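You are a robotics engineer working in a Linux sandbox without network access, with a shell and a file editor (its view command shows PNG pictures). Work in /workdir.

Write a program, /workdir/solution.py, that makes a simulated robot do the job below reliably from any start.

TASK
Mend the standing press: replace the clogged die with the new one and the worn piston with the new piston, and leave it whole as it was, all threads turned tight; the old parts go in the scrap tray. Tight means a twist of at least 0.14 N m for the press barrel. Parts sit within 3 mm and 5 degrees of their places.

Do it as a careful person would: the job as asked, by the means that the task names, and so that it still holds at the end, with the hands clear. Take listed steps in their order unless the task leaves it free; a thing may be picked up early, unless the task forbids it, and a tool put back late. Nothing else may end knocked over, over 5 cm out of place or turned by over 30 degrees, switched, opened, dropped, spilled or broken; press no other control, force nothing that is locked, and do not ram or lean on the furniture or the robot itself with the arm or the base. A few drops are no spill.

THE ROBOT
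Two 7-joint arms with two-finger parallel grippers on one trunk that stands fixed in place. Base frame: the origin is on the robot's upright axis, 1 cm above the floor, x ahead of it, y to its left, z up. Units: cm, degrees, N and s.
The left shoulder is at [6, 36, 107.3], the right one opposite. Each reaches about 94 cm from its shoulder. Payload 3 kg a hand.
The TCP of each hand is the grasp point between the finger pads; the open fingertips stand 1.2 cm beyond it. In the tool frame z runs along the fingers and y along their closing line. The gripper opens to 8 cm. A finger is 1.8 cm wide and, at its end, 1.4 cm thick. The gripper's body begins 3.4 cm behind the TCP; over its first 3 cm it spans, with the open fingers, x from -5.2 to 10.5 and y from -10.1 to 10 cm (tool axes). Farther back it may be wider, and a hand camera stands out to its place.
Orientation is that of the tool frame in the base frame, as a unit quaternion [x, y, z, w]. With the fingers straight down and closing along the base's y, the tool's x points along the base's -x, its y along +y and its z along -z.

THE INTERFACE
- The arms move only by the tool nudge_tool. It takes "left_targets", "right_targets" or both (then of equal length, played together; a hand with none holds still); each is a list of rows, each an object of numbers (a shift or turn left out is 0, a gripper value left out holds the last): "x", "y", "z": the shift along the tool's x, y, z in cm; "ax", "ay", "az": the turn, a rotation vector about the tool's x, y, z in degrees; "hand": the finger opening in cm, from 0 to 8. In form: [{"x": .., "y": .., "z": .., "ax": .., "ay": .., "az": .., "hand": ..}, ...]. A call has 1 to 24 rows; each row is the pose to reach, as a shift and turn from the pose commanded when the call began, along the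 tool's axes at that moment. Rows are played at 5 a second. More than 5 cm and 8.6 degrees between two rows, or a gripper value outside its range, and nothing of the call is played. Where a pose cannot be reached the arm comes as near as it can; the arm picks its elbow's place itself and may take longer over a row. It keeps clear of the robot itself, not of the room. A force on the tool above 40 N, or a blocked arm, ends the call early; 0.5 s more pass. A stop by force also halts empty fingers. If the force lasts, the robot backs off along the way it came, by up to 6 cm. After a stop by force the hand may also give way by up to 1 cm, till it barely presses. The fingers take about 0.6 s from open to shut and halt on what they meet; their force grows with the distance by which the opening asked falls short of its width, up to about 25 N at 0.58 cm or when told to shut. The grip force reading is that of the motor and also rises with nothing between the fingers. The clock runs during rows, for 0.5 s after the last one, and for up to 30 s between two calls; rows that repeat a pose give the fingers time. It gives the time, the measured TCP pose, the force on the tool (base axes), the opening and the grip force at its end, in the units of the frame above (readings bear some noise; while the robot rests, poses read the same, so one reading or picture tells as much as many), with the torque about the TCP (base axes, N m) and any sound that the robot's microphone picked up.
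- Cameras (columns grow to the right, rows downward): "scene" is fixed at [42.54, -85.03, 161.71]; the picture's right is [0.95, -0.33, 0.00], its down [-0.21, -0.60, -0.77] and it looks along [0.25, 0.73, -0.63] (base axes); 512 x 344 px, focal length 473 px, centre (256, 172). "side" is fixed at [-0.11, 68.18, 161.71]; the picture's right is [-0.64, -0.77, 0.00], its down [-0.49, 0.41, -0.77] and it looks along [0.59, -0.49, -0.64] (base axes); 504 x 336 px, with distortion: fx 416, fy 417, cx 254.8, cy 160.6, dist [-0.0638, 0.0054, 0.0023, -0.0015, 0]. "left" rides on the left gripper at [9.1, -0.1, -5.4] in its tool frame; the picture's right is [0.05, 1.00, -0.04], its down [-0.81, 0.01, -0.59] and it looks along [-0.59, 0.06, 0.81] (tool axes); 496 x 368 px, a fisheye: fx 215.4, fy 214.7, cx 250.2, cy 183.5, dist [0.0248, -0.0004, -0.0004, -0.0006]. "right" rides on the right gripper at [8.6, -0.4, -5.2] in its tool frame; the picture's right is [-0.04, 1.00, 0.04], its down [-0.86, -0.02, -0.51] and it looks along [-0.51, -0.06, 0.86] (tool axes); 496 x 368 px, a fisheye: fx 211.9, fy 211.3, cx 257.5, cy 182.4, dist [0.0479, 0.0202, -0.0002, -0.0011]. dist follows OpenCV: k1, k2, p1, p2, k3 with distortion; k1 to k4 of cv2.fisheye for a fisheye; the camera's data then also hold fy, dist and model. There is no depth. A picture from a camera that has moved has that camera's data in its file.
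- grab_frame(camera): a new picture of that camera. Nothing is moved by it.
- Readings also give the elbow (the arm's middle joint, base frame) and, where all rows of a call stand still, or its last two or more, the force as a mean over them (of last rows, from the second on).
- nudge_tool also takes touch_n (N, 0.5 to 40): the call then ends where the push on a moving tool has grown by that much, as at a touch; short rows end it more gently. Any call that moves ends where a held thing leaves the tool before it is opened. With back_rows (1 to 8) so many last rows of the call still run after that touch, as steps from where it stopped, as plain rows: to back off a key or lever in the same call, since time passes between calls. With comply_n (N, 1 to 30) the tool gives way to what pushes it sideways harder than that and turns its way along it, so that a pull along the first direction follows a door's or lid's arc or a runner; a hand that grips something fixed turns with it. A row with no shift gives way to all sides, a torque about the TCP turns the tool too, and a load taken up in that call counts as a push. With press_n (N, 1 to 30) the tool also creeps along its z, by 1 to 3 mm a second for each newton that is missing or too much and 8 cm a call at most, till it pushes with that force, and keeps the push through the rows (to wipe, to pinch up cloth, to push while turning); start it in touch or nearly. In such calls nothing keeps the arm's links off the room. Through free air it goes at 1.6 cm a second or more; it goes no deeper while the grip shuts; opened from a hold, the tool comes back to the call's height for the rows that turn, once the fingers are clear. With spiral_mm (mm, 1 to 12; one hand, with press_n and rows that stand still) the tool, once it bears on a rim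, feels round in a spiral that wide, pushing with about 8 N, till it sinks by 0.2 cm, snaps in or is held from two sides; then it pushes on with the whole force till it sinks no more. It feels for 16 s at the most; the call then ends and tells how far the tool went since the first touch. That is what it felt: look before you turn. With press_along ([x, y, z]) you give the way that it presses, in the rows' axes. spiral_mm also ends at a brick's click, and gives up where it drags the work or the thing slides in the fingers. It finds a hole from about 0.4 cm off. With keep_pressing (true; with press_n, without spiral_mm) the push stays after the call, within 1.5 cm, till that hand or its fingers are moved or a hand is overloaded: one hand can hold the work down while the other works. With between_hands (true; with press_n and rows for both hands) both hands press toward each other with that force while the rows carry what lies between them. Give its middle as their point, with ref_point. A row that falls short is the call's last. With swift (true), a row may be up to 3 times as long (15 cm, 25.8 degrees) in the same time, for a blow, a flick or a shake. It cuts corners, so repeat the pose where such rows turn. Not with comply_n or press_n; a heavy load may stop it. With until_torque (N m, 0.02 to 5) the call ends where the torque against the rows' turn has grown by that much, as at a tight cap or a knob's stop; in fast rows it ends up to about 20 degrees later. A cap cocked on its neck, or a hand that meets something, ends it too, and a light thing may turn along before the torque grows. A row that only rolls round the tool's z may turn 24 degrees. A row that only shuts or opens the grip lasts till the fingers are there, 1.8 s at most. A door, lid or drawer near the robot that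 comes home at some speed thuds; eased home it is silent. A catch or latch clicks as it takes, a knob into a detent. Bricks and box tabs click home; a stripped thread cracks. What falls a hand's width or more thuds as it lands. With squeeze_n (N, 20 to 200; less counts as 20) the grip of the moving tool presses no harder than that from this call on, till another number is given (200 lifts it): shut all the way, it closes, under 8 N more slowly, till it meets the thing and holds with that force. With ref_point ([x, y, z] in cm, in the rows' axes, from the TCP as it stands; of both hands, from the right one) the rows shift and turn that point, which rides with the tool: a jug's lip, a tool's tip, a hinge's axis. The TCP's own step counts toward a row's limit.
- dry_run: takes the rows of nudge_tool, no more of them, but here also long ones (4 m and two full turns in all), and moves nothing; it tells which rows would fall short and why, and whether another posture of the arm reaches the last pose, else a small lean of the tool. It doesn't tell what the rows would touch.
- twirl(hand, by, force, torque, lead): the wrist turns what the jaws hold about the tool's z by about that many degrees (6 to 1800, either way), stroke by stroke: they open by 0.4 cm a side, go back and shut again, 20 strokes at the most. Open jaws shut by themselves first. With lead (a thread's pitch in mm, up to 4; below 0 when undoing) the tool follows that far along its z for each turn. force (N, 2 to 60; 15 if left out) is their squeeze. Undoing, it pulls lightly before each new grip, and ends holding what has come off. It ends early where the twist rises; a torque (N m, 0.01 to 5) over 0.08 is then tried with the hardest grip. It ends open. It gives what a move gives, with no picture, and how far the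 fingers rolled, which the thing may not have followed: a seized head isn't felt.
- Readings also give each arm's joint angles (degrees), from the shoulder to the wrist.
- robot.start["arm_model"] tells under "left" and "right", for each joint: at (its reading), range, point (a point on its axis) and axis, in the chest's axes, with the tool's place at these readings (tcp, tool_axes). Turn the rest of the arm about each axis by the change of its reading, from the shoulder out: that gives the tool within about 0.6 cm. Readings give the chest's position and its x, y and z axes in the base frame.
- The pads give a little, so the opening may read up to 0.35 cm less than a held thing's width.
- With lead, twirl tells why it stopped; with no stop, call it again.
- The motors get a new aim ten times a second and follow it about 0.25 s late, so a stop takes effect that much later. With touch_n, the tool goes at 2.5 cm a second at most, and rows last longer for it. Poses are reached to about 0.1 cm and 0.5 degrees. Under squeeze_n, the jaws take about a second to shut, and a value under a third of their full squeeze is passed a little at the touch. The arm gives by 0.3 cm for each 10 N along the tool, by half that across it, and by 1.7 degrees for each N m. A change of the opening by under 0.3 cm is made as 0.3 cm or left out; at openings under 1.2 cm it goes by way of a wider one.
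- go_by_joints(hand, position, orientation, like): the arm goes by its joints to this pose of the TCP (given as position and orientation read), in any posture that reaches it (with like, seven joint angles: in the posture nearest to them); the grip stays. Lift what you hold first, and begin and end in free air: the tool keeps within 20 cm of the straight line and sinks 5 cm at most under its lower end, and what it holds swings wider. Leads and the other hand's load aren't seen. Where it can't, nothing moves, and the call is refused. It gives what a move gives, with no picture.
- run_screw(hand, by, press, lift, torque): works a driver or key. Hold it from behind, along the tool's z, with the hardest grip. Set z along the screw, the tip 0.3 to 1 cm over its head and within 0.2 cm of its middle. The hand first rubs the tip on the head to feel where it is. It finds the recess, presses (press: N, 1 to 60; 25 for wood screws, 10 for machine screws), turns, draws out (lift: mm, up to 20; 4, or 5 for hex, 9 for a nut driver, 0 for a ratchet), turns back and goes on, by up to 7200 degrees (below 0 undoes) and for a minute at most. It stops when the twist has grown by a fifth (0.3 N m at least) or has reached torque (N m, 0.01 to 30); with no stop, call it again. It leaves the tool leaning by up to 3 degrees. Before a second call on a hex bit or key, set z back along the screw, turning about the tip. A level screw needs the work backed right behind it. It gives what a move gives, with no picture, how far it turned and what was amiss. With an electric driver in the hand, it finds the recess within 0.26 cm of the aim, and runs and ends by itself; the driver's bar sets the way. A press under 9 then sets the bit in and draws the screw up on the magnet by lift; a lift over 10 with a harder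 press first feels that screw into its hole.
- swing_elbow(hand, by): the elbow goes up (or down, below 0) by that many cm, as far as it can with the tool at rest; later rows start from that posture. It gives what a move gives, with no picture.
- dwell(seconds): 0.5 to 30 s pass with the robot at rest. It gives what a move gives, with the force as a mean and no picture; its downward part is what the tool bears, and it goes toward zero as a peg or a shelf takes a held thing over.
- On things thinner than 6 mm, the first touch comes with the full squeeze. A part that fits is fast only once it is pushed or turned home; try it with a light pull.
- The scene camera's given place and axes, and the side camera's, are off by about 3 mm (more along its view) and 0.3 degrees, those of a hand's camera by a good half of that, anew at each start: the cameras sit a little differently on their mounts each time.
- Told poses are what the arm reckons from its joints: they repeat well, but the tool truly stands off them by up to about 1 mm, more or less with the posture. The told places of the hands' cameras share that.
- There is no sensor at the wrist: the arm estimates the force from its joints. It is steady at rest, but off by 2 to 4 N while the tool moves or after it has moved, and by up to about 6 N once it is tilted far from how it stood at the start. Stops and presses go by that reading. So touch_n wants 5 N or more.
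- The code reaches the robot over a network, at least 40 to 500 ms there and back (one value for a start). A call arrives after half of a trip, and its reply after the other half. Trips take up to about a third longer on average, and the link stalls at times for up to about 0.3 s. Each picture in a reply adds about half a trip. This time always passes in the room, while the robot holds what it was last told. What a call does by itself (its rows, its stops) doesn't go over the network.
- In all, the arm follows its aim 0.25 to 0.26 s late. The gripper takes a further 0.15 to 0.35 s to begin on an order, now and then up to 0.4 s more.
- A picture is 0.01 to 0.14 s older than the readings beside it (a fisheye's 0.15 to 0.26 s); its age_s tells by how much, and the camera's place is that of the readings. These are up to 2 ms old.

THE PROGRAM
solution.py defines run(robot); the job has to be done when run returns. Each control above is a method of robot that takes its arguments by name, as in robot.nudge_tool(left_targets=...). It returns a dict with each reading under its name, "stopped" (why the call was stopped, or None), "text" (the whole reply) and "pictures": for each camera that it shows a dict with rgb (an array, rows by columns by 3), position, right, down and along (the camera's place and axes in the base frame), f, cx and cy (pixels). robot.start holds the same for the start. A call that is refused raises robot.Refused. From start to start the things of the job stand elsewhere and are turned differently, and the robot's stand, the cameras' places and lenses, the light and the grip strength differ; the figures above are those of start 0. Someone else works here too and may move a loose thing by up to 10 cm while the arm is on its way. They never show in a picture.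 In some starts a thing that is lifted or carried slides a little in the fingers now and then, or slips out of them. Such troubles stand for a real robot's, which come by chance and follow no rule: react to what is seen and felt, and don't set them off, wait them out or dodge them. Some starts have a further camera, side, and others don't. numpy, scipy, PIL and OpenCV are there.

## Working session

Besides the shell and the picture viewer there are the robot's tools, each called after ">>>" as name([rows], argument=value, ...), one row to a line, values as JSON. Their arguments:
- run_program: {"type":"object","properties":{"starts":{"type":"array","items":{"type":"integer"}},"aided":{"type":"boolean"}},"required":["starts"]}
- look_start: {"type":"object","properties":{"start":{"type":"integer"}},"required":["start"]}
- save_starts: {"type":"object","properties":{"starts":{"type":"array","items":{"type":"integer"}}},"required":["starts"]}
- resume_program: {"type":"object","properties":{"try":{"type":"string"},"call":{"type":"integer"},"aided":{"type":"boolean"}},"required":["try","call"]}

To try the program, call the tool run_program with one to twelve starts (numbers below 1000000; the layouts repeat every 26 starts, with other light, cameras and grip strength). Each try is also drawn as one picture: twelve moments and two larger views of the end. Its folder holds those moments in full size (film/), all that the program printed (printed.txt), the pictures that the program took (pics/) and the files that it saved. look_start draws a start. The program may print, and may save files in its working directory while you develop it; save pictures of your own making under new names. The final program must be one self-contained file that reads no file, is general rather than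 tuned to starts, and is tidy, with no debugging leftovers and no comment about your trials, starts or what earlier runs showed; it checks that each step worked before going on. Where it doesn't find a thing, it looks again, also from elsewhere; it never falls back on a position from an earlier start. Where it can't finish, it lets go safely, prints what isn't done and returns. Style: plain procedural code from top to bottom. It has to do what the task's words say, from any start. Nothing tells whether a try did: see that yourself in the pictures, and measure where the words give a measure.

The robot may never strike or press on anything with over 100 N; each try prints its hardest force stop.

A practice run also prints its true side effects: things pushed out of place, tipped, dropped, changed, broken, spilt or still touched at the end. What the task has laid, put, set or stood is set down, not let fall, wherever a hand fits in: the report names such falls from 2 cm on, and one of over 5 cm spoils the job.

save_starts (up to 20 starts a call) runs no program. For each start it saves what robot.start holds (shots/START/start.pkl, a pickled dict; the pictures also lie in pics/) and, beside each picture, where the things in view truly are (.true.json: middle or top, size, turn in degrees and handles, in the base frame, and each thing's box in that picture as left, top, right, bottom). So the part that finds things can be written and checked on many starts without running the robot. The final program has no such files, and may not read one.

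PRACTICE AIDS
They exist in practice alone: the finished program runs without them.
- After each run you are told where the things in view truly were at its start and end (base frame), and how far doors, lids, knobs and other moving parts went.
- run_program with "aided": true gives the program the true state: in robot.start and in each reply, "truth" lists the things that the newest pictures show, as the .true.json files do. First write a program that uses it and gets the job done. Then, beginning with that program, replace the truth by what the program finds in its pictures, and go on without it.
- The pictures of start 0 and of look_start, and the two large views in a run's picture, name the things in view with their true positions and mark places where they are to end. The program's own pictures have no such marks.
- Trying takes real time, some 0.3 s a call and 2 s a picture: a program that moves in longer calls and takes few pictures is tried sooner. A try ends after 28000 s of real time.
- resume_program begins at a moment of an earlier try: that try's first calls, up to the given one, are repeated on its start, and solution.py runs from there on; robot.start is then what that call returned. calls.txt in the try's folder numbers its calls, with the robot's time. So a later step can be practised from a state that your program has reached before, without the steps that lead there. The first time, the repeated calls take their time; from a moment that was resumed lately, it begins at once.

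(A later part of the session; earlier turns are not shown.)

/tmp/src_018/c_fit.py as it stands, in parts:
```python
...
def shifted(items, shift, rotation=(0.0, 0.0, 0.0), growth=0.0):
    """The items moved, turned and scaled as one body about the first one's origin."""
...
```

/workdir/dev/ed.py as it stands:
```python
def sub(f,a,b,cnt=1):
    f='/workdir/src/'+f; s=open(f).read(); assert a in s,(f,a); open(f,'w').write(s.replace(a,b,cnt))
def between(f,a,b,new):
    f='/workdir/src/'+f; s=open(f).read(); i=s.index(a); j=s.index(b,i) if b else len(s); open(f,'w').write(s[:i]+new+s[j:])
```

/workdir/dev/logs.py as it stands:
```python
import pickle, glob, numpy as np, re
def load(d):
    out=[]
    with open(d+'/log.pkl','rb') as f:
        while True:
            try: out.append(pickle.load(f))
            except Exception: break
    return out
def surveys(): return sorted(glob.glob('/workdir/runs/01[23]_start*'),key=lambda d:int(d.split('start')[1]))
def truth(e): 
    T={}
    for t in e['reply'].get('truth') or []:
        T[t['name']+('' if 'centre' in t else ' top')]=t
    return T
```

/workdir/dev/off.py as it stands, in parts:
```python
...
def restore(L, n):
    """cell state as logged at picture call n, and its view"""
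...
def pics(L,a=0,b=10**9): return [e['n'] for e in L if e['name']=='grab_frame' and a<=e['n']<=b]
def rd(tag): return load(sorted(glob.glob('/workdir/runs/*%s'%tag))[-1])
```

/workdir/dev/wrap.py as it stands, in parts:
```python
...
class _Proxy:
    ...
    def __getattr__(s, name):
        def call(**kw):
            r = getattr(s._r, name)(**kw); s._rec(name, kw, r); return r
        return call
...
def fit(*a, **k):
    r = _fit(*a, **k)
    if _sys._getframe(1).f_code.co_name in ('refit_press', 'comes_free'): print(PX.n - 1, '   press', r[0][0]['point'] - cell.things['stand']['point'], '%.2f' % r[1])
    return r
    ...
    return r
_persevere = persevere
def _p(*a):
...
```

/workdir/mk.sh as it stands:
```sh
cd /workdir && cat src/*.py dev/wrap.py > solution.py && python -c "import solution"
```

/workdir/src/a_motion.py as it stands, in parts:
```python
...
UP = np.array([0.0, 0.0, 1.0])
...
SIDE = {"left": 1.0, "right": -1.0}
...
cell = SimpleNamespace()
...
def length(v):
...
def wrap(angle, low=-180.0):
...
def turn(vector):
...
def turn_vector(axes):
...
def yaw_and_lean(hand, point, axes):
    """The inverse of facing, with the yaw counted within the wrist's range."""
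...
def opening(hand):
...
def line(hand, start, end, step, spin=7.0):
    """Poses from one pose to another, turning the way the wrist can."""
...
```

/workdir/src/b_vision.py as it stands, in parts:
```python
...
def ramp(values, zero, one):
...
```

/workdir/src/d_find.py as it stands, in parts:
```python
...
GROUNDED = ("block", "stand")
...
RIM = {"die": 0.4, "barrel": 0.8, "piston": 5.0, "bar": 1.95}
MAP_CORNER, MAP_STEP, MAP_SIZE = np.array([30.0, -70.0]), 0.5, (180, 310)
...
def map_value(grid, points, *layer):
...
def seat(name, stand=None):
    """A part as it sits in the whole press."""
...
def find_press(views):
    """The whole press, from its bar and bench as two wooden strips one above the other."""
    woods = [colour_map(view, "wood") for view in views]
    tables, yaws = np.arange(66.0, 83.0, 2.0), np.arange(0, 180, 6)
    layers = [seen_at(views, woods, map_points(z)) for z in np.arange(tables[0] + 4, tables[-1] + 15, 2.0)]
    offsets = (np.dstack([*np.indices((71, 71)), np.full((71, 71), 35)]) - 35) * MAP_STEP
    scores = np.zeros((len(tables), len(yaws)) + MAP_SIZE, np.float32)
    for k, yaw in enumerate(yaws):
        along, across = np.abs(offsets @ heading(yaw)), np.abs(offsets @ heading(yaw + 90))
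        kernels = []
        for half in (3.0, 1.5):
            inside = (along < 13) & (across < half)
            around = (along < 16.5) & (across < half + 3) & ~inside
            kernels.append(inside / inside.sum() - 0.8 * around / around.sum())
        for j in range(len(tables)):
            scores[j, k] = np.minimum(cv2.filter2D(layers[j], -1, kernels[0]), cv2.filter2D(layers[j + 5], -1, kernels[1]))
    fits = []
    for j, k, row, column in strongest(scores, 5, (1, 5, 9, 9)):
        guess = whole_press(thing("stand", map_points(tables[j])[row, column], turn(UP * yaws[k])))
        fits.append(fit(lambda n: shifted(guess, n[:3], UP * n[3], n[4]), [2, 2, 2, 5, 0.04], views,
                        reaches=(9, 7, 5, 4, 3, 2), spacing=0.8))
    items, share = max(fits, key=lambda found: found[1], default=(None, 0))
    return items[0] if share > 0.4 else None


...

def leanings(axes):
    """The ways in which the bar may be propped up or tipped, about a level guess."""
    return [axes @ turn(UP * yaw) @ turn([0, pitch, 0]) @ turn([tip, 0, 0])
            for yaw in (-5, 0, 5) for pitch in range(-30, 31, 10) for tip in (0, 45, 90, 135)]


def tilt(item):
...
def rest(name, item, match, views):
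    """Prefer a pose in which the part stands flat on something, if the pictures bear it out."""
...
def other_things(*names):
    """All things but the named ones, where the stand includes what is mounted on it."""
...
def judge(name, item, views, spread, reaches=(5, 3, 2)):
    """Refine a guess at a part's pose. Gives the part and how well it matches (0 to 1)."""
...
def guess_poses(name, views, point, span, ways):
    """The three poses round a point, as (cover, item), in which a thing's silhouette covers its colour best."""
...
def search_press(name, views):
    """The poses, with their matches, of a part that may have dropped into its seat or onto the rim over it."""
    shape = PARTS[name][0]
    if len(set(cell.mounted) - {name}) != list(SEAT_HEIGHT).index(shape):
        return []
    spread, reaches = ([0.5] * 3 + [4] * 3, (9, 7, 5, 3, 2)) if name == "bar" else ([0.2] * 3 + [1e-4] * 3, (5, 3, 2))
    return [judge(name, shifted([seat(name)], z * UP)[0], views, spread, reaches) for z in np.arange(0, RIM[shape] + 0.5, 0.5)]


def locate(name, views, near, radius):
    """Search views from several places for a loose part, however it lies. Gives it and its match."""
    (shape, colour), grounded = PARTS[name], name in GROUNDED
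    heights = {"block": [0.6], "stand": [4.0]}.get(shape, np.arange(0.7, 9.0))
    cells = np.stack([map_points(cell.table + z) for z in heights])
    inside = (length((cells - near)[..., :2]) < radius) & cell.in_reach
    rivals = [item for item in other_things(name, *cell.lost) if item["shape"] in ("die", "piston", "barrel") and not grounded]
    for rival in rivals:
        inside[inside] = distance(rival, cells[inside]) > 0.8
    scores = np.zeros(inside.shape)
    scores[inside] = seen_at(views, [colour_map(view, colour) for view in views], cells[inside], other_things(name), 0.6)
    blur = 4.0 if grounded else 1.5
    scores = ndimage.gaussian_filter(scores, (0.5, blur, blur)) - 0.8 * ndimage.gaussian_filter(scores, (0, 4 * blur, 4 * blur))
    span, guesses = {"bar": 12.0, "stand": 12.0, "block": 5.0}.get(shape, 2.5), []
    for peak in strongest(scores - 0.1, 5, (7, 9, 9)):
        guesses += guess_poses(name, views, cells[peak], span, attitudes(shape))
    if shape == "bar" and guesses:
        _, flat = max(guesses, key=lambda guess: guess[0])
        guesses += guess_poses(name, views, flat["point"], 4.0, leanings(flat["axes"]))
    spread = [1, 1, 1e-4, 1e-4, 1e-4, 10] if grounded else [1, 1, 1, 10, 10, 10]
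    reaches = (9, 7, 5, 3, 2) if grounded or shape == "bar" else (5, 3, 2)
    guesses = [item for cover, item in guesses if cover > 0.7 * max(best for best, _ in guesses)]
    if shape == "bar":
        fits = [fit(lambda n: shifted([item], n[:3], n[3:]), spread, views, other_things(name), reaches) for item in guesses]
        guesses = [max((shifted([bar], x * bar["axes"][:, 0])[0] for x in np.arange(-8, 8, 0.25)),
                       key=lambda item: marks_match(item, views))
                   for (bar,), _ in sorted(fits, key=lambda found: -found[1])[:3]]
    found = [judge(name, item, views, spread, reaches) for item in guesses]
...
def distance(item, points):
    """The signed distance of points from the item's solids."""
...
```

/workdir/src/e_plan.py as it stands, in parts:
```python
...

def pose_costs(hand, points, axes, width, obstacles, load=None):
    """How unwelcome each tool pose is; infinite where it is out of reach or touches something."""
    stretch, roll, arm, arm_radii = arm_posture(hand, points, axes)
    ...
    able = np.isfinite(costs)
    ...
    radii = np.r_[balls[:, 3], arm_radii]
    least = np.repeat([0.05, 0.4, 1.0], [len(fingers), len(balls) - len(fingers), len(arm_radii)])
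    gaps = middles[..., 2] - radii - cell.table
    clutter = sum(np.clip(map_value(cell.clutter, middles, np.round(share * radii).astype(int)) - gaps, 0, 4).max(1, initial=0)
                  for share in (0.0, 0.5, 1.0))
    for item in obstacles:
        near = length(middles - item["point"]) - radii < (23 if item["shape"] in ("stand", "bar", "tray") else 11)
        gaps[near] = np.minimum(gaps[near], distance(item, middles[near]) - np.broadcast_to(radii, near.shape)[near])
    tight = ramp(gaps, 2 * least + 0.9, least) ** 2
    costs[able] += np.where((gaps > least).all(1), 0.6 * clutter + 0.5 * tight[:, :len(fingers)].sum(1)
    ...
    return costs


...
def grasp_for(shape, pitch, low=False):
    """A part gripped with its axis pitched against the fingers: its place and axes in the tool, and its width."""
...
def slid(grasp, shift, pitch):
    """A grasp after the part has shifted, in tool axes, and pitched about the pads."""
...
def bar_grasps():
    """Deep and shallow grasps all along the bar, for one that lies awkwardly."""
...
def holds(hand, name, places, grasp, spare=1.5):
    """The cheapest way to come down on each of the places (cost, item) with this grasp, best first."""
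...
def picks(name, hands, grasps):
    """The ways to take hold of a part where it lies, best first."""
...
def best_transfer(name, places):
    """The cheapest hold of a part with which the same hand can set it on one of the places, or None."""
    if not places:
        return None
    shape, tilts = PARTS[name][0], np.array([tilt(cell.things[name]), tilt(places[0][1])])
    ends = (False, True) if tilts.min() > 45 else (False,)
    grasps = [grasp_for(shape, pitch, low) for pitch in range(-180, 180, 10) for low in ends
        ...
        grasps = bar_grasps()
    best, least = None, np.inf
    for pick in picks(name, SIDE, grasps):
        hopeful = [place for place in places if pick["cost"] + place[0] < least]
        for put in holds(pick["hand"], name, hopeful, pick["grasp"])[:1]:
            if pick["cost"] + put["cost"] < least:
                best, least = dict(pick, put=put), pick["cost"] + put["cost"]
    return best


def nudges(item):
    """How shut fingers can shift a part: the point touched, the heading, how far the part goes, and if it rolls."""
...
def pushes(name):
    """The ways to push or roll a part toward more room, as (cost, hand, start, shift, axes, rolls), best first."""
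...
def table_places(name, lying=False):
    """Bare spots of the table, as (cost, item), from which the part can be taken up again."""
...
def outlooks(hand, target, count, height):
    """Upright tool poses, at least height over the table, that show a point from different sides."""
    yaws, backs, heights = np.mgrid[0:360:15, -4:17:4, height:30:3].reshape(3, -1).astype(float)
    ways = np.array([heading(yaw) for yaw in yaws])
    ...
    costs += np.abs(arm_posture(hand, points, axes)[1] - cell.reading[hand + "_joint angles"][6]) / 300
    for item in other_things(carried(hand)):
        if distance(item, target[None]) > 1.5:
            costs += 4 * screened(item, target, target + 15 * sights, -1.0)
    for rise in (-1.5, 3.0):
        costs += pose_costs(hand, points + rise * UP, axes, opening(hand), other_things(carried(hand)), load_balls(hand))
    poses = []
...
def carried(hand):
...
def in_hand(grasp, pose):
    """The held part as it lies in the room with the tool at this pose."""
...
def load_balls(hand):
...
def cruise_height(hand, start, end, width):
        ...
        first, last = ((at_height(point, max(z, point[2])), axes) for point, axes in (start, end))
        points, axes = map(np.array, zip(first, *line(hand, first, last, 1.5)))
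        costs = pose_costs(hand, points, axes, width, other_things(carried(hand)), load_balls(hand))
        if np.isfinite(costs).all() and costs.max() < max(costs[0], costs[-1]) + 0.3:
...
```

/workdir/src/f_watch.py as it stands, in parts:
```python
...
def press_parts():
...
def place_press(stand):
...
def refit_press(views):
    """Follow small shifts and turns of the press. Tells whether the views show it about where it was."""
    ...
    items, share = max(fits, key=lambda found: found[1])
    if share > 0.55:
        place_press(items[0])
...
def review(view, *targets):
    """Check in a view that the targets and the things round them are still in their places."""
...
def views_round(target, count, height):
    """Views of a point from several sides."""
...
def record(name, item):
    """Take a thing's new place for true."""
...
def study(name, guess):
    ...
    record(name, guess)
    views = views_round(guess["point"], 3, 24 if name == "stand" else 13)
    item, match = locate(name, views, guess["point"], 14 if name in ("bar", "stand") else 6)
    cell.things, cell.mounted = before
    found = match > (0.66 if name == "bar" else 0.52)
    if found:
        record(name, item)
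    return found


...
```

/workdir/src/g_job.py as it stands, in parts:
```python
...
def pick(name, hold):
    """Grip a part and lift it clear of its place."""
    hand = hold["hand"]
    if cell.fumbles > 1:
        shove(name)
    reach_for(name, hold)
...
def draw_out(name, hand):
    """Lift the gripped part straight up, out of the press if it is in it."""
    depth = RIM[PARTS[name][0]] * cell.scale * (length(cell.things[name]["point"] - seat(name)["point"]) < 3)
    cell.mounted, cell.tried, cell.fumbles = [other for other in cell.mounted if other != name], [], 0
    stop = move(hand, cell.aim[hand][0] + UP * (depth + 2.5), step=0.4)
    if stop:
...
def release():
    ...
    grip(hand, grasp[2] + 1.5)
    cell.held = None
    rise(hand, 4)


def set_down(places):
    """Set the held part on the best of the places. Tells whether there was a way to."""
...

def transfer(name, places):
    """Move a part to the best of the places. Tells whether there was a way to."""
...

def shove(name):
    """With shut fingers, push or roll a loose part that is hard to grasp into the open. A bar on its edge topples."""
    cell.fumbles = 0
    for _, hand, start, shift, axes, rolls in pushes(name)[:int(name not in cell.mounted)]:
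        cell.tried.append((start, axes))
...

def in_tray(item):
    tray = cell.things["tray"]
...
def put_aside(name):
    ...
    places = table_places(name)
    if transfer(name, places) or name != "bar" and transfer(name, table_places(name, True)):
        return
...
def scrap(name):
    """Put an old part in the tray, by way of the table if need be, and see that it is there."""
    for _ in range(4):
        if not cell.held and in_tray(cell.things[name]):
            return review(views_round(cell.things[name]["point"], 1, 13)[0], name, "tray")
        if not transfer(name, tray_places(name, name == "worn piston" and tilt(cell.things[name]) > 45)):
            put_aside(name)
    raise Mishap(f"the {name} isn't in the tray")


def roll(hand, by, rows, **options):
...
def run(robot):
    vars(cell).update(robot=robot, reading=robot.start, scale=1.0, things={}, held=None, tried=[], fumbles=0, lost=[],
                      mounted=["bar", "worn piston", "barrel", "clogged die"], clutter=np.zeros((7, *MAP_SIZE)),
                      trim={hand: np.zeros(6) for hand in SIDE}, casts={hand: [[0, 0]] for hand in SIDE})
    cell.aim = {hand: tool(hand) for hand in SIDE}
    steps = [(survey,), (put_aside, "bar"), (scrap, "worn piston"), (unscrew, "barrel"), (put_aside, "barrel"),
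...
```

View /workdir/v/a.png

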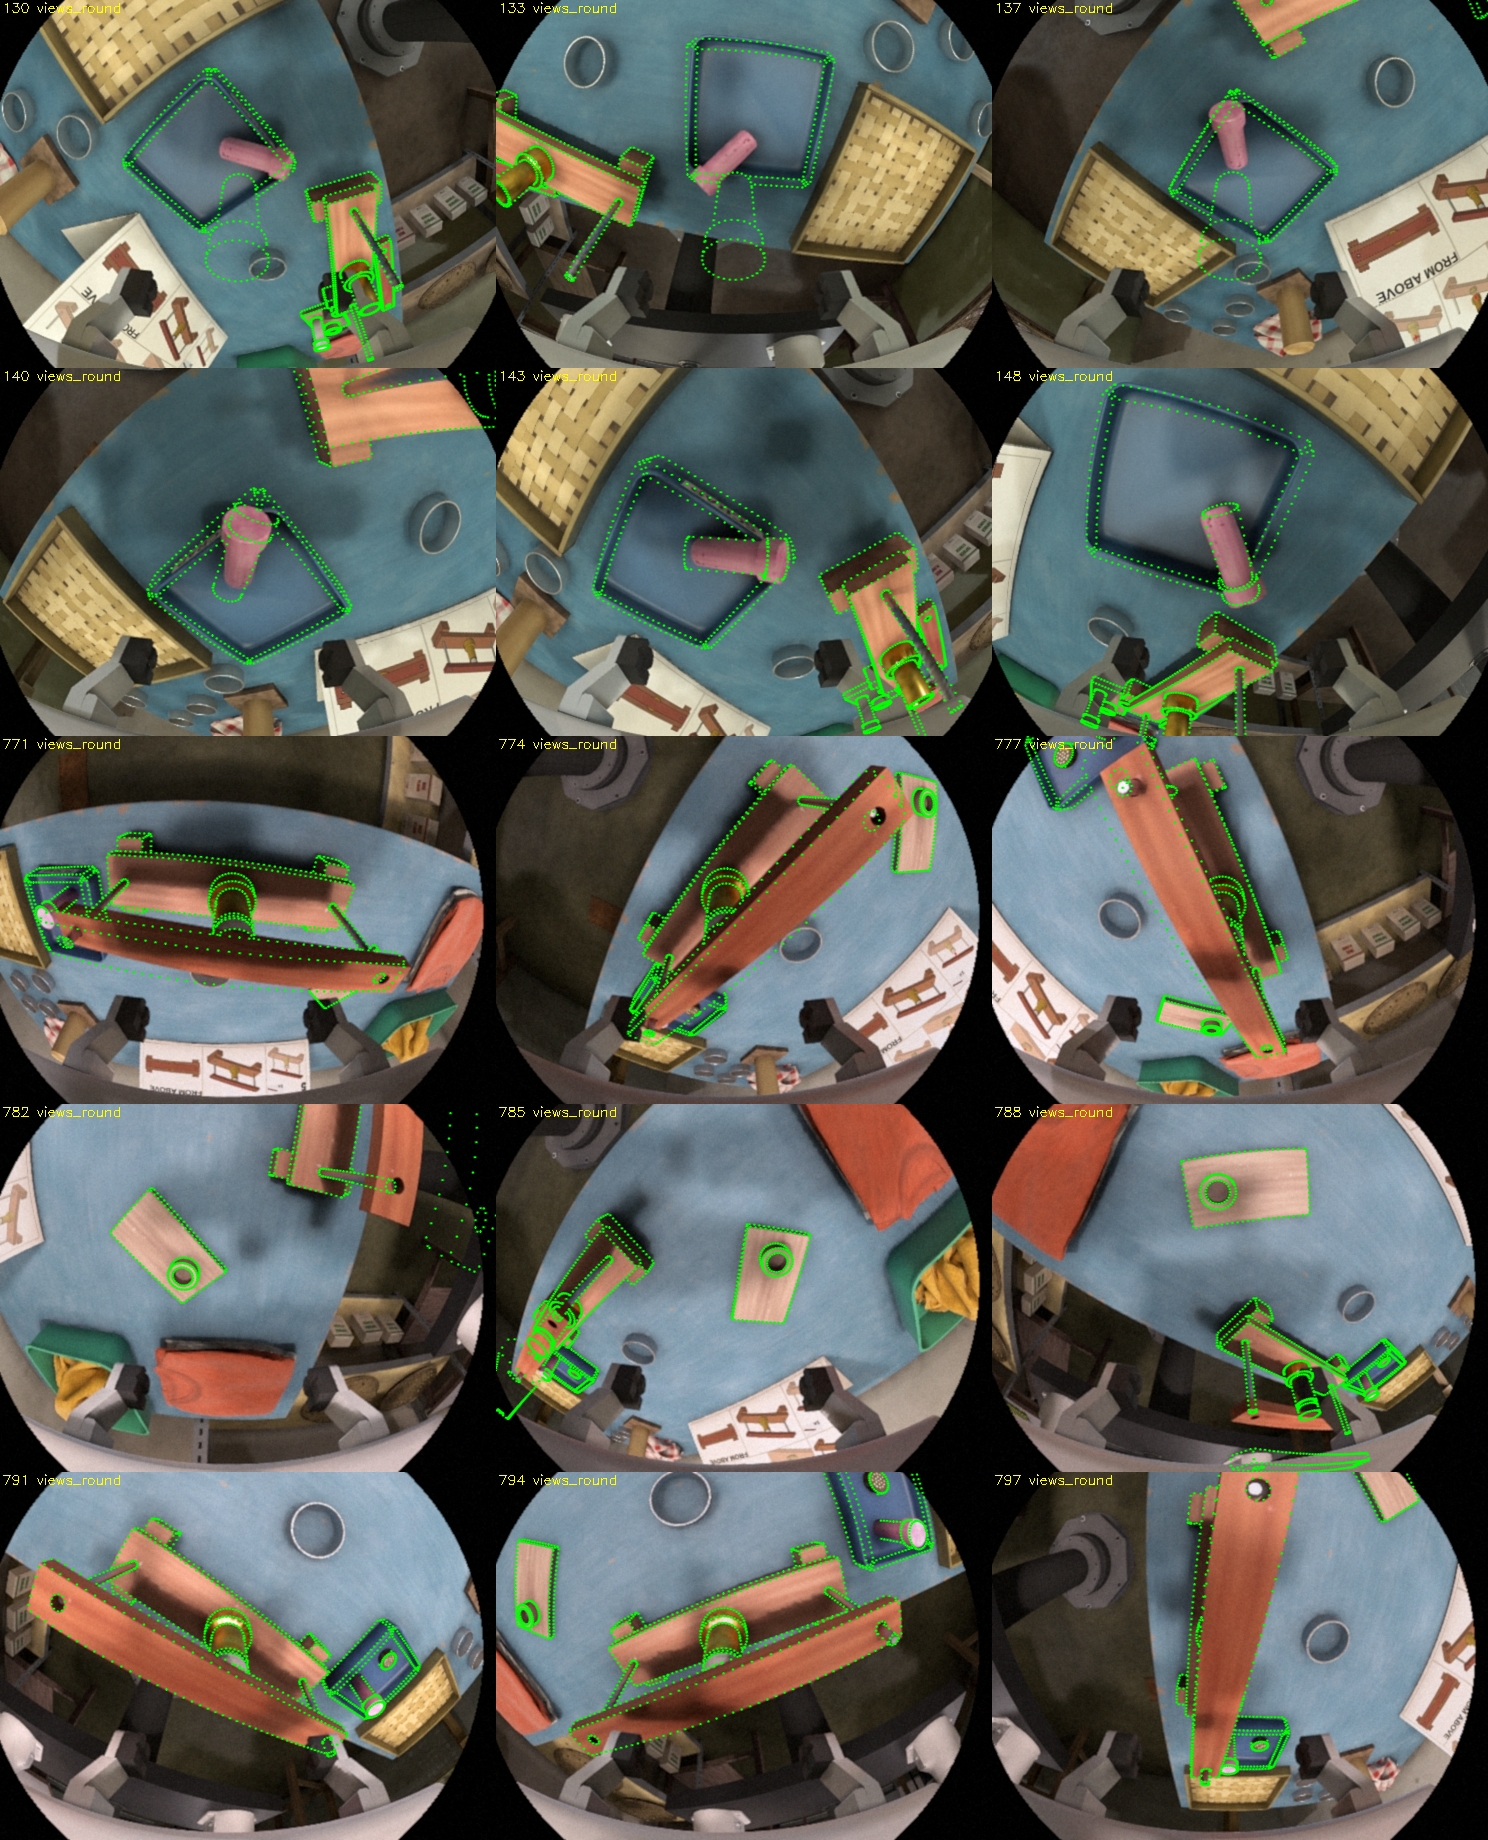

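```bash
cd /workdir && cat > /tmp/e.py <<'EOF'
exec(open('/workdir/dev/ed.py').read())
# clearance
sub('e_plan.py','''def pose_costs(hand, points, axes, width, obstacles, load=None):
    """How unwelcome each tool pose is; infinite where it is out of reach or touches something."""''',
'''def pose_costs(hand, points, axes, width, obstacles, load=None, margin=0.0):
    """How unwelcome each tool pose is; infinite where it is out of reach or within margin of something."""''')
sub('e_plan.py','''    least = np.repeat([0.05, 0.4, 1.0], [len(fingers)''','''    least = np.repeat(np.maximum([0.05, 0.4, 1.0], margin), [len(fingers)''')
sub('e_plan.py','''    clutter = sum(np.clip(map_value(cell.clutter, middles, np.round(share * radii).astype(int)) - gaps, 0, 4).max(1, initial=0)
                  for share in (0.0, 0.5, 1.0))
''','''    # The chart gives only the most that clutter may stand, so a low ball is likelier to meet it.
    depths = [map_value(cell.clutter, middles, np.round(share * radii).astype(int)) - gaps for share in (0.0, 0.5, 1.0)]
    clutter = (np.clip(depths, 0, 4) * (1 + 0.8 * ramp(gaps, 9, 3))).max(2, initial=0).sum(0)
''')
sub('e_plan.py','''    tight = ramp(gaps, 2 * least + 0.9, least) ** 2''','''    tight = ramp(gaps, 2 * least + 0.9 - margin, least) ** 2''')
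sub('e_plan.py','''opening(hand), other_things(carried(hand)), load_balls(hand))''','''opening(hand), others, load_balls(hand), 0.6)''')
sub('e_plan.py','''    for item in other_things(carried(hand)):
        if distance(item, target[None]) > 1.5:''','''    others = other_things(carried(hand))
    for item in others:
        if distance(item, target) > 1.5:''')
sub('e_plan.py','''width, other_things(carried(hand)), load_balls(hand))''','''width, other_things(carried(hand)), load_balls(hand), 1.1)''')
sub('e_plan.py','''line(hand, first, last, 1.5)))''','''line(hand, first, last, 1.0, 5.0)))''')
sub('e_plan.py','''height:30:3]''','''height:33:3]''')
# finding
sub('d_find.py','''def leanings(axes):
    """The ways in which the bar may be propped up or tipped, about a level guess."""
    return [axes @ turn(UP * yaw) @ turn([0, pitch, 0]) @ turn([tip, 0, 0])
            for yaw in (-5, 0, 5) for pitch in range(-30, 31, 10) for tip in (0, 45, 90, 135)]
''','''def leanings(item):
    """The ways in which a part may be propped up or tipped, about a plain guess at it."""
    if item["shape"] == "bar":
        angles = (-5, 0, 5), range(-30, 31, 10), (0, 45, 90, 135)
    elif 1 < tilt(item) < 179:
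        angles = (-20, -10, 0, 10, 20), range(-48, 49, 12), (0,)
    else:
        angles = range(0, 360, 30), (12, 24, 36, 48), (0,)
    return [turn(UP * yaw) @ item["axes"] @ turn([0, pitch, 0]) @ turn([tip, 0, 0])
            for yaw, pitch, tip in itertools.product(*angles)]
''')
sub('d_find.py','''    if shape == "bar" and guesses:
        _, flat = max(guesses, key=lambda guess: guess[0])
        guesses += guess_poses(name, views, flat["point"], 4.0, leanings(flat["axes"]))
''','''    if guesses and not grounded:
        _, plain = max(guesses, key=lambda guess: guess[0])
        guesses += guess_poses(name, views, plain["point"], min(span, 4.0), leanings(plain))
''')
between('d_find.py','''    spread, reaches = ([0.5] * 3''','def locate(','''    pitches, freedom, reaches = (range(-6, 7, 3), 3, (9, 7, 5, 3, 2)) if name == "bar" else ((0,), 1e-4, (5, 3, 2))
    return [judge(name, shifted([seat(name)], z * UP, pitch * seat(name)["axes"][:, 1])[0], views,
                  [0.2] * 3 + [freedom] * 3, reaches) for z in np.arange(0, RIM[shape] + 0.5, 0.5) for pitch in pitches]


''')
between('f_watch.py','''    fits = []
    for yaw in sorted(range(-21''','''    if share > 0.55:''','''    items, share = press_parts(), 0.0
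    across = [(0, y, yaw) for yaw in sorted(range(-21, 22, 3), key=abs) for y in (0, -0.6, 0.6)]
    # Most edges run along the press and match even when it has slid that way, so that way is always searched.
    along = [(x, 0, 0) for x in np.arange(-2, 2.1, 0.4)]
    for trials, enough in ((across, 0.65), (along, 1.0)):
        for parts in [shifted(items, items[0]["axes"] @ [x, y, 0], UP * yaw) for x, y, yaw in trials]:
            found = fit(lambda n: shifted(parts, [n[0], n[1], 0], UP * n[2]), [0.4, 0.4, 2], views,
                        other_things("stand"), (8, 5, 3, 2, 2), 0.4)
            items, share = max((items, share), found, key=lambda pair: pair[1])
            if share > enough:
                break
''')
sub('f_watch.py','''    views = views_round(guess["point"], 3, 24 if name == "stand" else 13)
    item, match = locate(name, views, guess["point"], 14 if name in ("bar", "stand") else 6)
''','''    views = views_round(guess["point"], 3, 24 if name == "stand" else np.clip(guess["point"][2] - cell.table + 9, 13, 26))
    item, match = locate(name, views, guess["point"], 14 if name in ("bar", "stand") else 6)
    if name not in GROUNDED:
        item, match = max((item, match), rest(name, *judge(name, guess, views, [1, 1, 1, 10, 10, 10]), views),
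                          key=lambda pair: pair[1])
''')
sub('f_watch.py','''    found = match > (0.66 if name == "bar" else 0.52)
    if found:
        record(name, item)
    return found
''','''    if match < {"bar": 0.66, "stand": 0.4}.get(name, 0.52):
        return False
    record(name, item)
    return name != "stand" or refit_press(views)
''')
EOF
python /tmp/e.py; python dev/t_bar2.py 022_start123 022_start59 | cut -c1-120
```

```text
022_start123 68 new piston study err [-0.02  0.07 -0.08] t0/0 0.73 was 0.73 2s
022_start123 82 new die study err [ 0.01  0.04 -0.09] t0/0 0.78 was 0.78 1s
022_start123 137 worn piston  err [-0.01 -0.01 -0.02] t61/64 0.79 was 0.48 2s
022_start123 148 worn piston study err [-0.01  0.   -0.06] t63/64 0.78 was 0.45 2s
022_start123 161 worn piston  err [-0.43 -0.84 -0.28] t85/64 0.69 was 0.23 2s
022_start123 175 worn piston  err [-0.01 -0.03 -0.04] t62/64 0.78 was 0.46 2s
022_start123 186 worn piston study err [-0.   -0.   -0.05] t63/64 0.77 was 0.37 2s
022_start123 198 worn piston  err [ 0.03 -0.09 -0.07] t62/64 0.79 was 0.53 2s
022_start123 209 worn piston study err [ 0.02 -0.   -0.07] t63/64 0.79 was 0.42 2s
022_start123 225 worn piston  err [ 1.05 23.53  7.4 ] t0/64 0.00 was 0.10 0s
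022_start123 239 worn piston  err [ 0.06 -0.05 -0.08] t63/64 0.81 was 0.55 2s
022_start123 250 worn piston study err [-0.02 -0.02 -0.01] t63/64 0.78 was 0.46 2s
022_start59 69 new piston study err [0.06 0.05 0.07] t0/0 0.73 was 0.73 1s
022_start59 78 new die study err [0.06 0.06 0.05] t0/0 0.87 was 0.87 1s
022_start59 135 worn piston  err [0.05 0.03 0.02] t0/0 0.72 was 0.72 2s
022_start59 144 worn piston study err [0.02 0.04 0.02] t0/0 0.86 was 0.86 2s
022_start59 301 barrel  err [0.14 0.1  0.09] t0/0 0.75 was 0.75 4s
022_start59 310 barrel study err [0.12 0.05 0.05] t0/0 0.74 was 0.74 3s
022_start59 365 clogged die  err [0.05 0.06 0.15] t0/0 0.72 was 0.72 3s
022_start59 374 clogged die study err [0.05 0.03 0.12] t0/0 0.74 was 0.74 2s
022_start59 434 new die  err [0.12 0.1  0.05] t0/0 0.84 was 0.84 2s
022_start59 443 new die study err [0.12 0.11 0.05] t0/0 0.82 was 0.82 1s
022_start59 480 new die  err [0.14 0.1  0.15] t0/0 0.72 was 0.72 2s
022_start59 489 new die study err [0.13 0.1  0.14] t0/0 0.78 was 0.78 2s
022_start59 693 new piston  err [ 0.1   0.06 -0.01] t0/0 0.77 was 0.77 3s
022_start59 702 new piston study err [ 0.07  0.04 -0.  ] t0/0 0.77 was 0.77 2s
022_start59 768 bar  err [0.09 0.08 0.01] t8/7 0.75 was 0.39 19s
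022_start59 777 bar study err [0.12 0.11 0.05] t7/7 0.71 was 0.35 26s
022_start59 788 bar  err [0.08 0.14 0.  ] t8/7 0.79 was 0.79 16s
022_start59 797 bar study err [0.05 0.1  0.05] t8/7 0.80 was 0.45 25s
022_start59 810 bar  err [ 0.05 -0.01 -0.02] t7/7 0.60 was 0.35 15s
022_start59 822 bar  err [0.09 0.11 0.07] t7/7 0.81 was 0.81 24s
022_start59 831 bar study err [0.06 0.11 0.1 ] t7/7 0.72 was 0.34 26s
022_start59 844 bar  err [ 0.1   0.17 -0.12] t9/7 0.68 was 0.54 12s
022_start59 853 bar study err [0.08 0.1  0.07] t7/7 0.75 was 0.40 25s
022_start59 869 bar  err [ 0.08  0.13 -0.14] t7/7 0.61 was 0.34 13s
```

```bash
cd /workdir && mkdir -p runs/x63_start63 && cp /tmp/l63.pkl runs/x63_start63/log.pkl && cat > dev/t_refit.py <<'EOF'
exec(open('dev/off.py').read())
import time
rng=np.random.default_rng(0)
for tag in sys.argv[1:]:
    L=rd(tag); out=[]
    for n in pics(L):
        if L[n]['stack'][-2] in ('mate','stroke') or L[n]['stack'][-3:-1]==['reach_barrel','reach_for']:
            res=[]
            for k in range(2):
                v=restore(L,n); tr=v['truth']['press stand']
                if cell.held: cell.things[cell.held['name']]=in_hand(cell.held['grasp'],v['tool'])
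                if k: place_press(shifted([cell.things['stand']],np.r_[rng.uniform(-.9,.9,2),0],UP*rng.uniform(-5,5))[0])
                t=time.time(); ok=refit_press([v]); res.append('%d%s'%(ok,(cell.things['stand']['point']-tr['centre'])[:2]))
            out.append('%d %s %.0fs'%(n,' '.join(res),time.time()-t))
    print(tag,'\n  '.join(out))
EOF
python dev/t_refit.py x63_start63 022_start68 022_start55 018_start122
```

```text
x63_start63 183 1[ 0.03 -0.03] 1[ 0.03 -0.03] 3s
  457 1[0.03 0.02] 0[-1.34  0.31] 3s
  507 1[0.05 0.05] 1[0.05 0.06] 3s
  535 1[0.05 0.07] 1[0.05 0.07] 3s
  587 1[0.05 0.05] 1[0.05 0.05] 1s
  645 1[0.05 0.04] 1[0.05 0.04] 3s
022_start68 180 1[-0.05  0.04] 1[-0.05  0.04] 3s
  399 1[ 0.03 -0.  ] 1[ 0.03 -0.  ] 1s
  430 1[ 0.06 -0.03] 1[ 0.06 -0.03] 1s
  442 1[-0.    0.06] 1[-0.    0.06] 2s
  518 1[ 0.04 -0.03] 1[ 0.04 -0.03] 2s
  531 1[0.   0.05] 1[0.   0.05] 2s
  543 1[-0.01 -0.04] 1[-0.01 -0.04] 6s
  565 1[-0.02  0.06] 1[-0.02  0.06] 2s
  598 1[-0.07 -0.04] 1[-0.07 -0.04] 1s
  643 1[-0.05 -0.04] 1[-0.05 -0.04] 1s
022_start55 174 1[-0.07 -0.04] 1[-0.07 -0.04] 7s
  382 1[-0.01  0.03] 1[-0.01  0.03] 4s
  416 1[-0.03 -0.  ] 1[-0.03 -0.  ] 5s
  455 1[-0.03 -0.01] 1[-0.03 -0.01] 2s
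  469 1[0.   0.03] 1[0.   0.03] 7s
  561 1[-0.02 -0.08] 1[-0.02 -0.07] 2s
  586 1[-0.02 -0.05] 1[-0.02 -0.05] 7s
  627 1[-0.13 -0.02] 1[-0.13 -0.02] 2s
  655 1[-0.11 -0.05] 1[-0.11 -0.05] 4s
018_start122 129 1[-0.02 -0.03] 1[-0.03 -0.02] 2s
  300 1[-0.06 -0.04] 1[-0.06 -0.04] 2s
  331 1[-0.07 -0.05] 1[-0.07 -0.06] 1s
  345 1[-0.01  0.02] 1[-0.01  0.02] 2s
  420 1[-0.03 -0.09] 1[-0.03 -0.09] 6s
  430 1[ 0.   -0.09] 0[0.74 0.75] 6s
  441 1[-0.04 -0.06] 1[-0.04 -0.06] 6s
  463 1[-0.03 -0.05] 1[-0.03 -0.05] 6s
  523 1[-0.06 -0.04] 1[-0.05 -0.04] 1s
```

```bash
cd /workdir && cat > dev/t_hold.py <<'EOF'
exec(open('dev/off.py').read())
import time
for a in sys.argv[1:]:
    tag,n,name=a.split(':'); L=rd(tag); n=int(n); vs=[restore(L,k) for k in pics(L,0,n)[-3:]]
    it,sc=locate(name,vs,cell.things[name]['point'],14 if name=='bar' else 6); record(name,it); cell.tried=[]
    print(tag,name,it['point']-cell.table*UP,it['axes'][:,2])
    def s(h): return '%.1f %s %s yaw%.0f lean%s pitch%.0f off%s'%(h['cost'],h['hand'],h['point']-it['point'],*yaw_and_lean(h['hand'],h['point'],h['axes']),np.degrees(np.arctan2(-h['grasp'][1][0,2],-h['grasp'][1][2,2])),h['grasp'][0])
    for lying in (False,True):
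        t=time.time(); h=best_transfer(name,table_places(name,lying)); print(' lying',lying,h and s(h),h and h['put']['cost'],'%.0fs'%(time.time()-t))
    for h in picks(name,SIDE,[grasp_for(it['shape'],p,l) for p in range(-180,180,10) for l in (0,1)])[:6]: print('   ',s(h))
    for c,h,st,d,A,ro in pushes(name)[:3]: print('  push %.1f'%c,h,st-it['point'],d,ro,yaw_and_lean(h,st,A))
EOF
python dev/t_hold.py "022_start63:6287:new piston" "022_start63:6427:new piston"
```

```text
022_start63 new piston [68.06 41.73  2.04] [ 0.26  0.96 -0.08]
 lying False 24.0 left [0.84 3.14 0.07] yaw75 lean[-43.28  11.61   0.  ] pitch50 off[2.26 0.   2.35] 4.0219079921282 0s
 lying True 22.7 left [0.77 2.87 0.2 ] yaw-105 lean[-4.65  1.25  0.  ] pitch-90 off[-2.95  0.    0.45] 3.6213167102407398 1s
    20.6 left [0.69 2.59 0.12] yaw-105 lean[33.99 -9.12  0.  ] pitch-130 off[-2.26  0.   -1.45]
    21.2 left [0.66 2.74 0.18] yaw-103 lean[ 12.34 -13.15   0.  ] pitch-110 off[-2.77  0.   -0.56]
    21.4 left [0.65 2.67 0.15] yaw-102 lean[ 22.19 -15.21   0.  ] pitch-120 off[-2.55  0.   -1.02]
    22.6 left [0.75 2.8  0.2 ] yaw-105 lean[ 5.01 -1.34  0.  ] pitch-100 off[-2.9   0.   -0.06]
    22.6 left [0.77 2.87 0.2 ] yaw75 lean[-4.65  1.25  0.  ] pitch90 off[2.95 0.   0.45]
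    22.6 left [0.75 2.8  0.2 ] yaw75 lean[ 5.01 -1.34  0.  ] pitch100 off[ 2.9   0.   -0.06]
  push 1.9 left [-0.86 -0.5   2.53] [ 3.09 -0.83  0.  ] True (np.float64(74.97987991678364), array([ 3.89, 14.49, -0.  ]))
  push 2.7 left [-0.86 -0.5   2.53] [ 3.09 -0.83  0.  ] True (np.float64(74.97987991678364), array([ 0., -0.,  0.]))
  push 4.3 left [-0.86 -0.5   2.53] [ 3.09 -0.83  0.  ] True (np.float64(119.97987991678364), array([ -3.89, -14.49,   0.  ]))
022_start63 new piston [67.7  41.77  1.51] [0.19 0.98 0.08]
 lying False 24.1 left [0.61 3.2  0.54] yaw79 lean[-44.75   8.5    0.  ] pitch40 off[1.9  0.   2.71] 2.2942984726061115 0s
 lying True 20.5 left [0.54 2.85 0.68] yaw-101 lean[ 4.37 -0.83  0.  ] pitch-90 off[-2.95  0.    0.45] 3.6213167102407677 1s
    19.2 left [0.53 2.78 0.66] yaw-101 lean[14.19 -2.7   0.  ] pitch-100 off[-2.9   0.   -0.06]
    19.6 left [0.51 2.71 0.64] yaw-101 lean[24.02 -4.56  0.  ] pitch-110 off[-2.77  0.   -0.56]
    19.9 left [0.5  2.64 0.6 ] yaw-101 lean[33.84 -6.43  0.  ] pitch-120 off[-2.55  0.   -1.02]
    20.5 left [0.54 2.85 0.68] yaw-101 lean[ 4.37 -0.83  0.  ] pitch-90 off[-2.95  0.    0.45]
    21.0 left [0.53 2.78 0.66] yaw79 lean[14.19 -2.7   0.  ] pitch100 off[ 2.9   0.   -0.06]
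    21.8 left [0.54 2.85 0.68] yaw79 lean[ 4.37 -0.83  0.  ] pitch90 off[2.95 0.   0.45]
  push 3.4 left [-0.82 -0.57  2.42] [ 3.14 -0.6   0.  ] True (np.float64(79.24613350008498), array([ 2.8 , 14.74, -0.  ]))
  push 4.5 left [-0.82 -0.57  2.42] [ 3.14 -0.6   0.  ] True (np.float64(79.24613350008492), array([ 0., -0.,  0.]))
  push 6.0 left [-0.82 -0.57  2.42] [ 3.14 -0.6   0.  ] True (np.float64(79.24613350008498), array([ -2.8 , -14.74,   0.  ]))
```

```bash
cd /workdir && cat > /tmp/e.py <<'EOF'
exec(open('/workdir/dev/ed.py').read())
between('e_plan.py','''    ends = (False, True) if''','''    best, least = None''','''    pitches = [pitch for pitch in range(-180, 180, 10) if np.abs(abs(pitch) - tilts).max() < 55]
    grasps = [grasp_for(shape, pitch) for pitch in pitches]
    if name == "bar" and name not in cell.mounted:
        grasps = bar_grasps()
    elif tilts.min() > 45:
        grasps += [grasp_for(shape, pitch, True) for pitch in pitches]
        grasps += [slid(grasp, 0.45 * UP, 0) for grasp in grasps]
''')
sub('e_plan.py','''    """The cheapest hold of a part with which the same hand can set it on one of the places, or None."""
    if not places:
        return None
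''','''    """The cheapest hold of a part with which the same hand can set it on one of the places."""
    best = dict(cost=np.inf)
    if not places:
        return best
''')
between('e_plan.py','''    best, least = None''','''def nudges''','''    for pick in picks(name, SIDE, grasps):
        hopeful = [place for place in places if pick["cost"] + place[0] < best["cost"]]
        for put in holds(pick["hand"], name, hopeful, pick["grasp"])[:1]:
            best = min(best, dict(pick, cost=pick["cost"] + put["cost"]), key=lambda hold: hold["cost"])
    return best


''')
between('g_job.py','def transfer(name, places):','def shove','''def transfer(name, *choices):
    """Move a part to the best place of the first list of places that can be used. Tells whether there was a way to."""
    if not cell.held:
        ways = [best_transfer(name, places) for places in choices]
        costs = [way["cost"] + 7 * rank for rank, way in enumerate(ways)]
        if np.isinf(min(costs)):
            return False
        pick(name, ways[np.argmin(costs)])
    return any(set_down(places) for places in choices)


''')
sub('g_job.py','''    if transfer(name, places) or name != "bar" and transfer(name, table_places(name, True)):''',
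'''    if transfer(name, places, [] if name == "bar" else table_places(name, True)):''')
EOF
python /tmp/e.py; sed -i "s/h and s(h),h and h\['put'\]\['cost'\]/'hand' in h and s(h)/; s/\[:6\]/[:0]/; s/pushes(name)\[:3\]/pushes(name)[:1]/" dev/t_hold.py; python dev/t_hold.py "022_start63:6287:new piston" "022_start63:6427:new piston" "021_start42:151:worn piston" 021_start123:301:barrel "022_start123:148:worn piston" "022_start59:797:bar"
```

```text
022_start63 new piston [68.06 41.73  2.04] [ 0.26  0.96 -0.08]
 lying False 28.1 left [0.84 3.14 0.07] yaw75 lean[-43.28  11.61   0.  ] pitch50 off[2.26 0.   2.35] 0s
 lying True 11.6 left [-0.41 -1.52  1.02] yaw75 lean[ 5.01 -1.34  0.  ] pitch100 off[-1.48  0.    1.16] 1s
  push 1.9 left [-0.86 -0.5   2.53] [ 3.09 -0.83  0.  ] True (np.float64(74.97987991678364), array([ 3.89, 14.49, -0.  ]))
022_start63 new piston [67.7  41.77  1.51] [0.19 0.98 0.08]
 lying False 26.4 left [0.61 3.2  0.54] yaw79 lean[-44.75   8.5    0.  ] pitch40 off[1.9  0.   2.71] 0s
 lying True 21.9 left [0.66 2.64 1.09] yaw79 lean[16.05  7.08 -0.  ] pitch100 off[2.9  0.   0.39] 1s
  push 3.4 left [-0.82 -0.57  2.42] [ 3.14 -0.6   0.  ] True (np.float64(79.24613350008498), array([ 2.8 , 14.74, -0.  ]))
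021_start42 worn piston [ 67.97 -28.83   1.35] [-0.99  0.11  0.05]
 lying False 27.5 right [-3.04  0.33  0.45] yaw174 lean[ -5.03 -46.78   0.  ] pitch40 off[1.76 0.   2.54] 0s
 lying True 25.9 right [-2.67  0.29  1.04] yaw-6 lean[ 0.32  2.94 -0.  ] pitch-90 off[-2.73  0.    0.9 ] 1s
  push 0.3 right [-2.81 -0.4   2.83] [0.34 3.18 0.  ] True (np.float64(83.85983269555535), array([ 0., -0.,  0.]))
021_start123 barrel [81.77 16.26  2.15] [ 0.22  0.96 -0.14]
 lying False False 0s
 lying True False 1s
  push 2.4 left [-1.22 -2.19  3.92] [ 3.12 -0.71  0.  ] True (np.float64(-192.8632081381418), array([ -3.34, -14.62,   0.  ]))
022_start123 worn piston [ 66.89 -16.4    3.06] [-0.57  0.68  0.46]
 lying False 3.5 left [-1.74  2.1   1.8 ] yaw-50 lean[-9.7  -8.02  0.  ] pitch-50 off[-2.27  0.    2.35] 0s
 lying True 5.2 right [-1.6   1.94  2.26] yaw130 lean[ 5.72  4.72 -0.  ] pitch70 off[2.78 0.   1.91] 1s
  push 0.4 right [ 5.69  0.35 -1.1 ] [-4.99 -0.31  0.  ] False (np.float64(-41.435449866110496), array([ 0., -0.,  0.]))
022_start59 bar [64.05  0.7  13.73] [ 0.08 -0.11  0.99]
 lying False 2.8 left [0.39 2.59 1.47] yaw-96 lean[ 6.32  4.47 -0.  ] pitch-0 off[-2.75  0.    1.2 ] 2s
 lying True False 0s
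  push -10.0 left [-4.58 -3.34 -0.37] [ 4.97 -0.54  0.  ] False (np.float64(38.848745145938565), array([ 0., -0.,  0.]))
```

```bash
cd /workdir && cat > /tmp/e.py <<'EOF'
exec(open('/workdir/dev/ed.py').read())
sub('g_job.py','''    if cell.fumbles > 1:
''','''    if cell.fumbles > (hold["cost"] < 20):
''')
sub('g_job.py','''(length(cell.things[name]["point"] - seat(name)["point"]) < 3)''','''in_press(name)''')
sub('g_job.py','''pushes(name)[:int(name not in cell.mounted)]:''','''[] if in_press(name) else pushes(name)[:1]:''')
sub('g_job.py','''def in_tray(item):''','''def in_press(name):
    return length(cell.things[name]["point"] - seat(name)["point"]) < 3


def in_tray(item):''')
sub('g_job.py','''    """Put an old part in the tray, by way of the table if need be, and see that it is there."""
    for _ in range(4):
        if not cell.held and in_tray(cell.things[name]):
            return review(views_round(cell.things[name]["point"], 1, 13)[0], name, "tray")
''','''    """Put an old part in the tray, by way of the table if need be, and see that it is there.

    One that has fallen in is taken up again and set down properly, if a few tries allow that.
    """
    for _ in range(4):
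        if not cell.held and in_tray(cell.things[name]) and cell.retakes <= 0:
            return review(views_round(cell.things[name]["point"], 1, 13)[0], name, "tray")
        cell.retakes -= 1
''')
sub('g_job.py','''    cell.mounted, cell.tried, cell.fumbles = [other for other in cell.mounted if other != name], [], 0
''','''    vars(cell).update(mounted=[other for other in cell.mounted if other != name], tried=[], fumbles=0, retakes=0)
''')
sub('g_job.py','''            cell.held = None
            cell.lost.append(name)
''','''            cell.held, cell.retakes = None, 5
            cell.lost.append(name)
''')
between('g_job.py','''    vars(cell).update(robot=robot''','''    cell.aim = {''','''    vars(cell).update(robot=robot, reading=robot.start, scale=1.0, things={}, clutter=np.zeros((7, *MAP_SIZE)),
                      mounted=["bar", "worn piston", "barrel", "clogged die"], held=None, lost=[],
                      tried=[], fumbles=0, retakes=0,
                      trim={hand: np.zeros(6) for hand in SIDE}, casts={hand: [[0, 0]] for hand in SIDE})
''')
EOF
python /tmp/e.py
python - <<'EOF'
s=open('/workdir/dev/wrap.py').read()
s=s.replace("            r = getattr(s._r, name)(**kw); s._rec","            if s.n > 1900: raise RuntimeError('practice cap')\n            r = getattr(s._r, name)(**kw); s._rec")
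s=s.replace("in ('refit_press', 'comes_free')","in ('comes_free',)")
s=s.replace("_persevere = persevere","""_refit_press = refit_press
def refit_press(views):
    a = cell.things['stand']; r = _refit_press(views); b = cell.things['stand']
    print(PX.n - 1, '   stand', r, (b['point'] - a['point'])[:2], '%.1f' % turn_vector(b['axes'] @ a['axes'].T)[2]); return r
_persevere = persevere""")
open('/workdir/dev/wrap.py','w').write(s)
EOF
sh mk.sh
```

```text
(no output)
```

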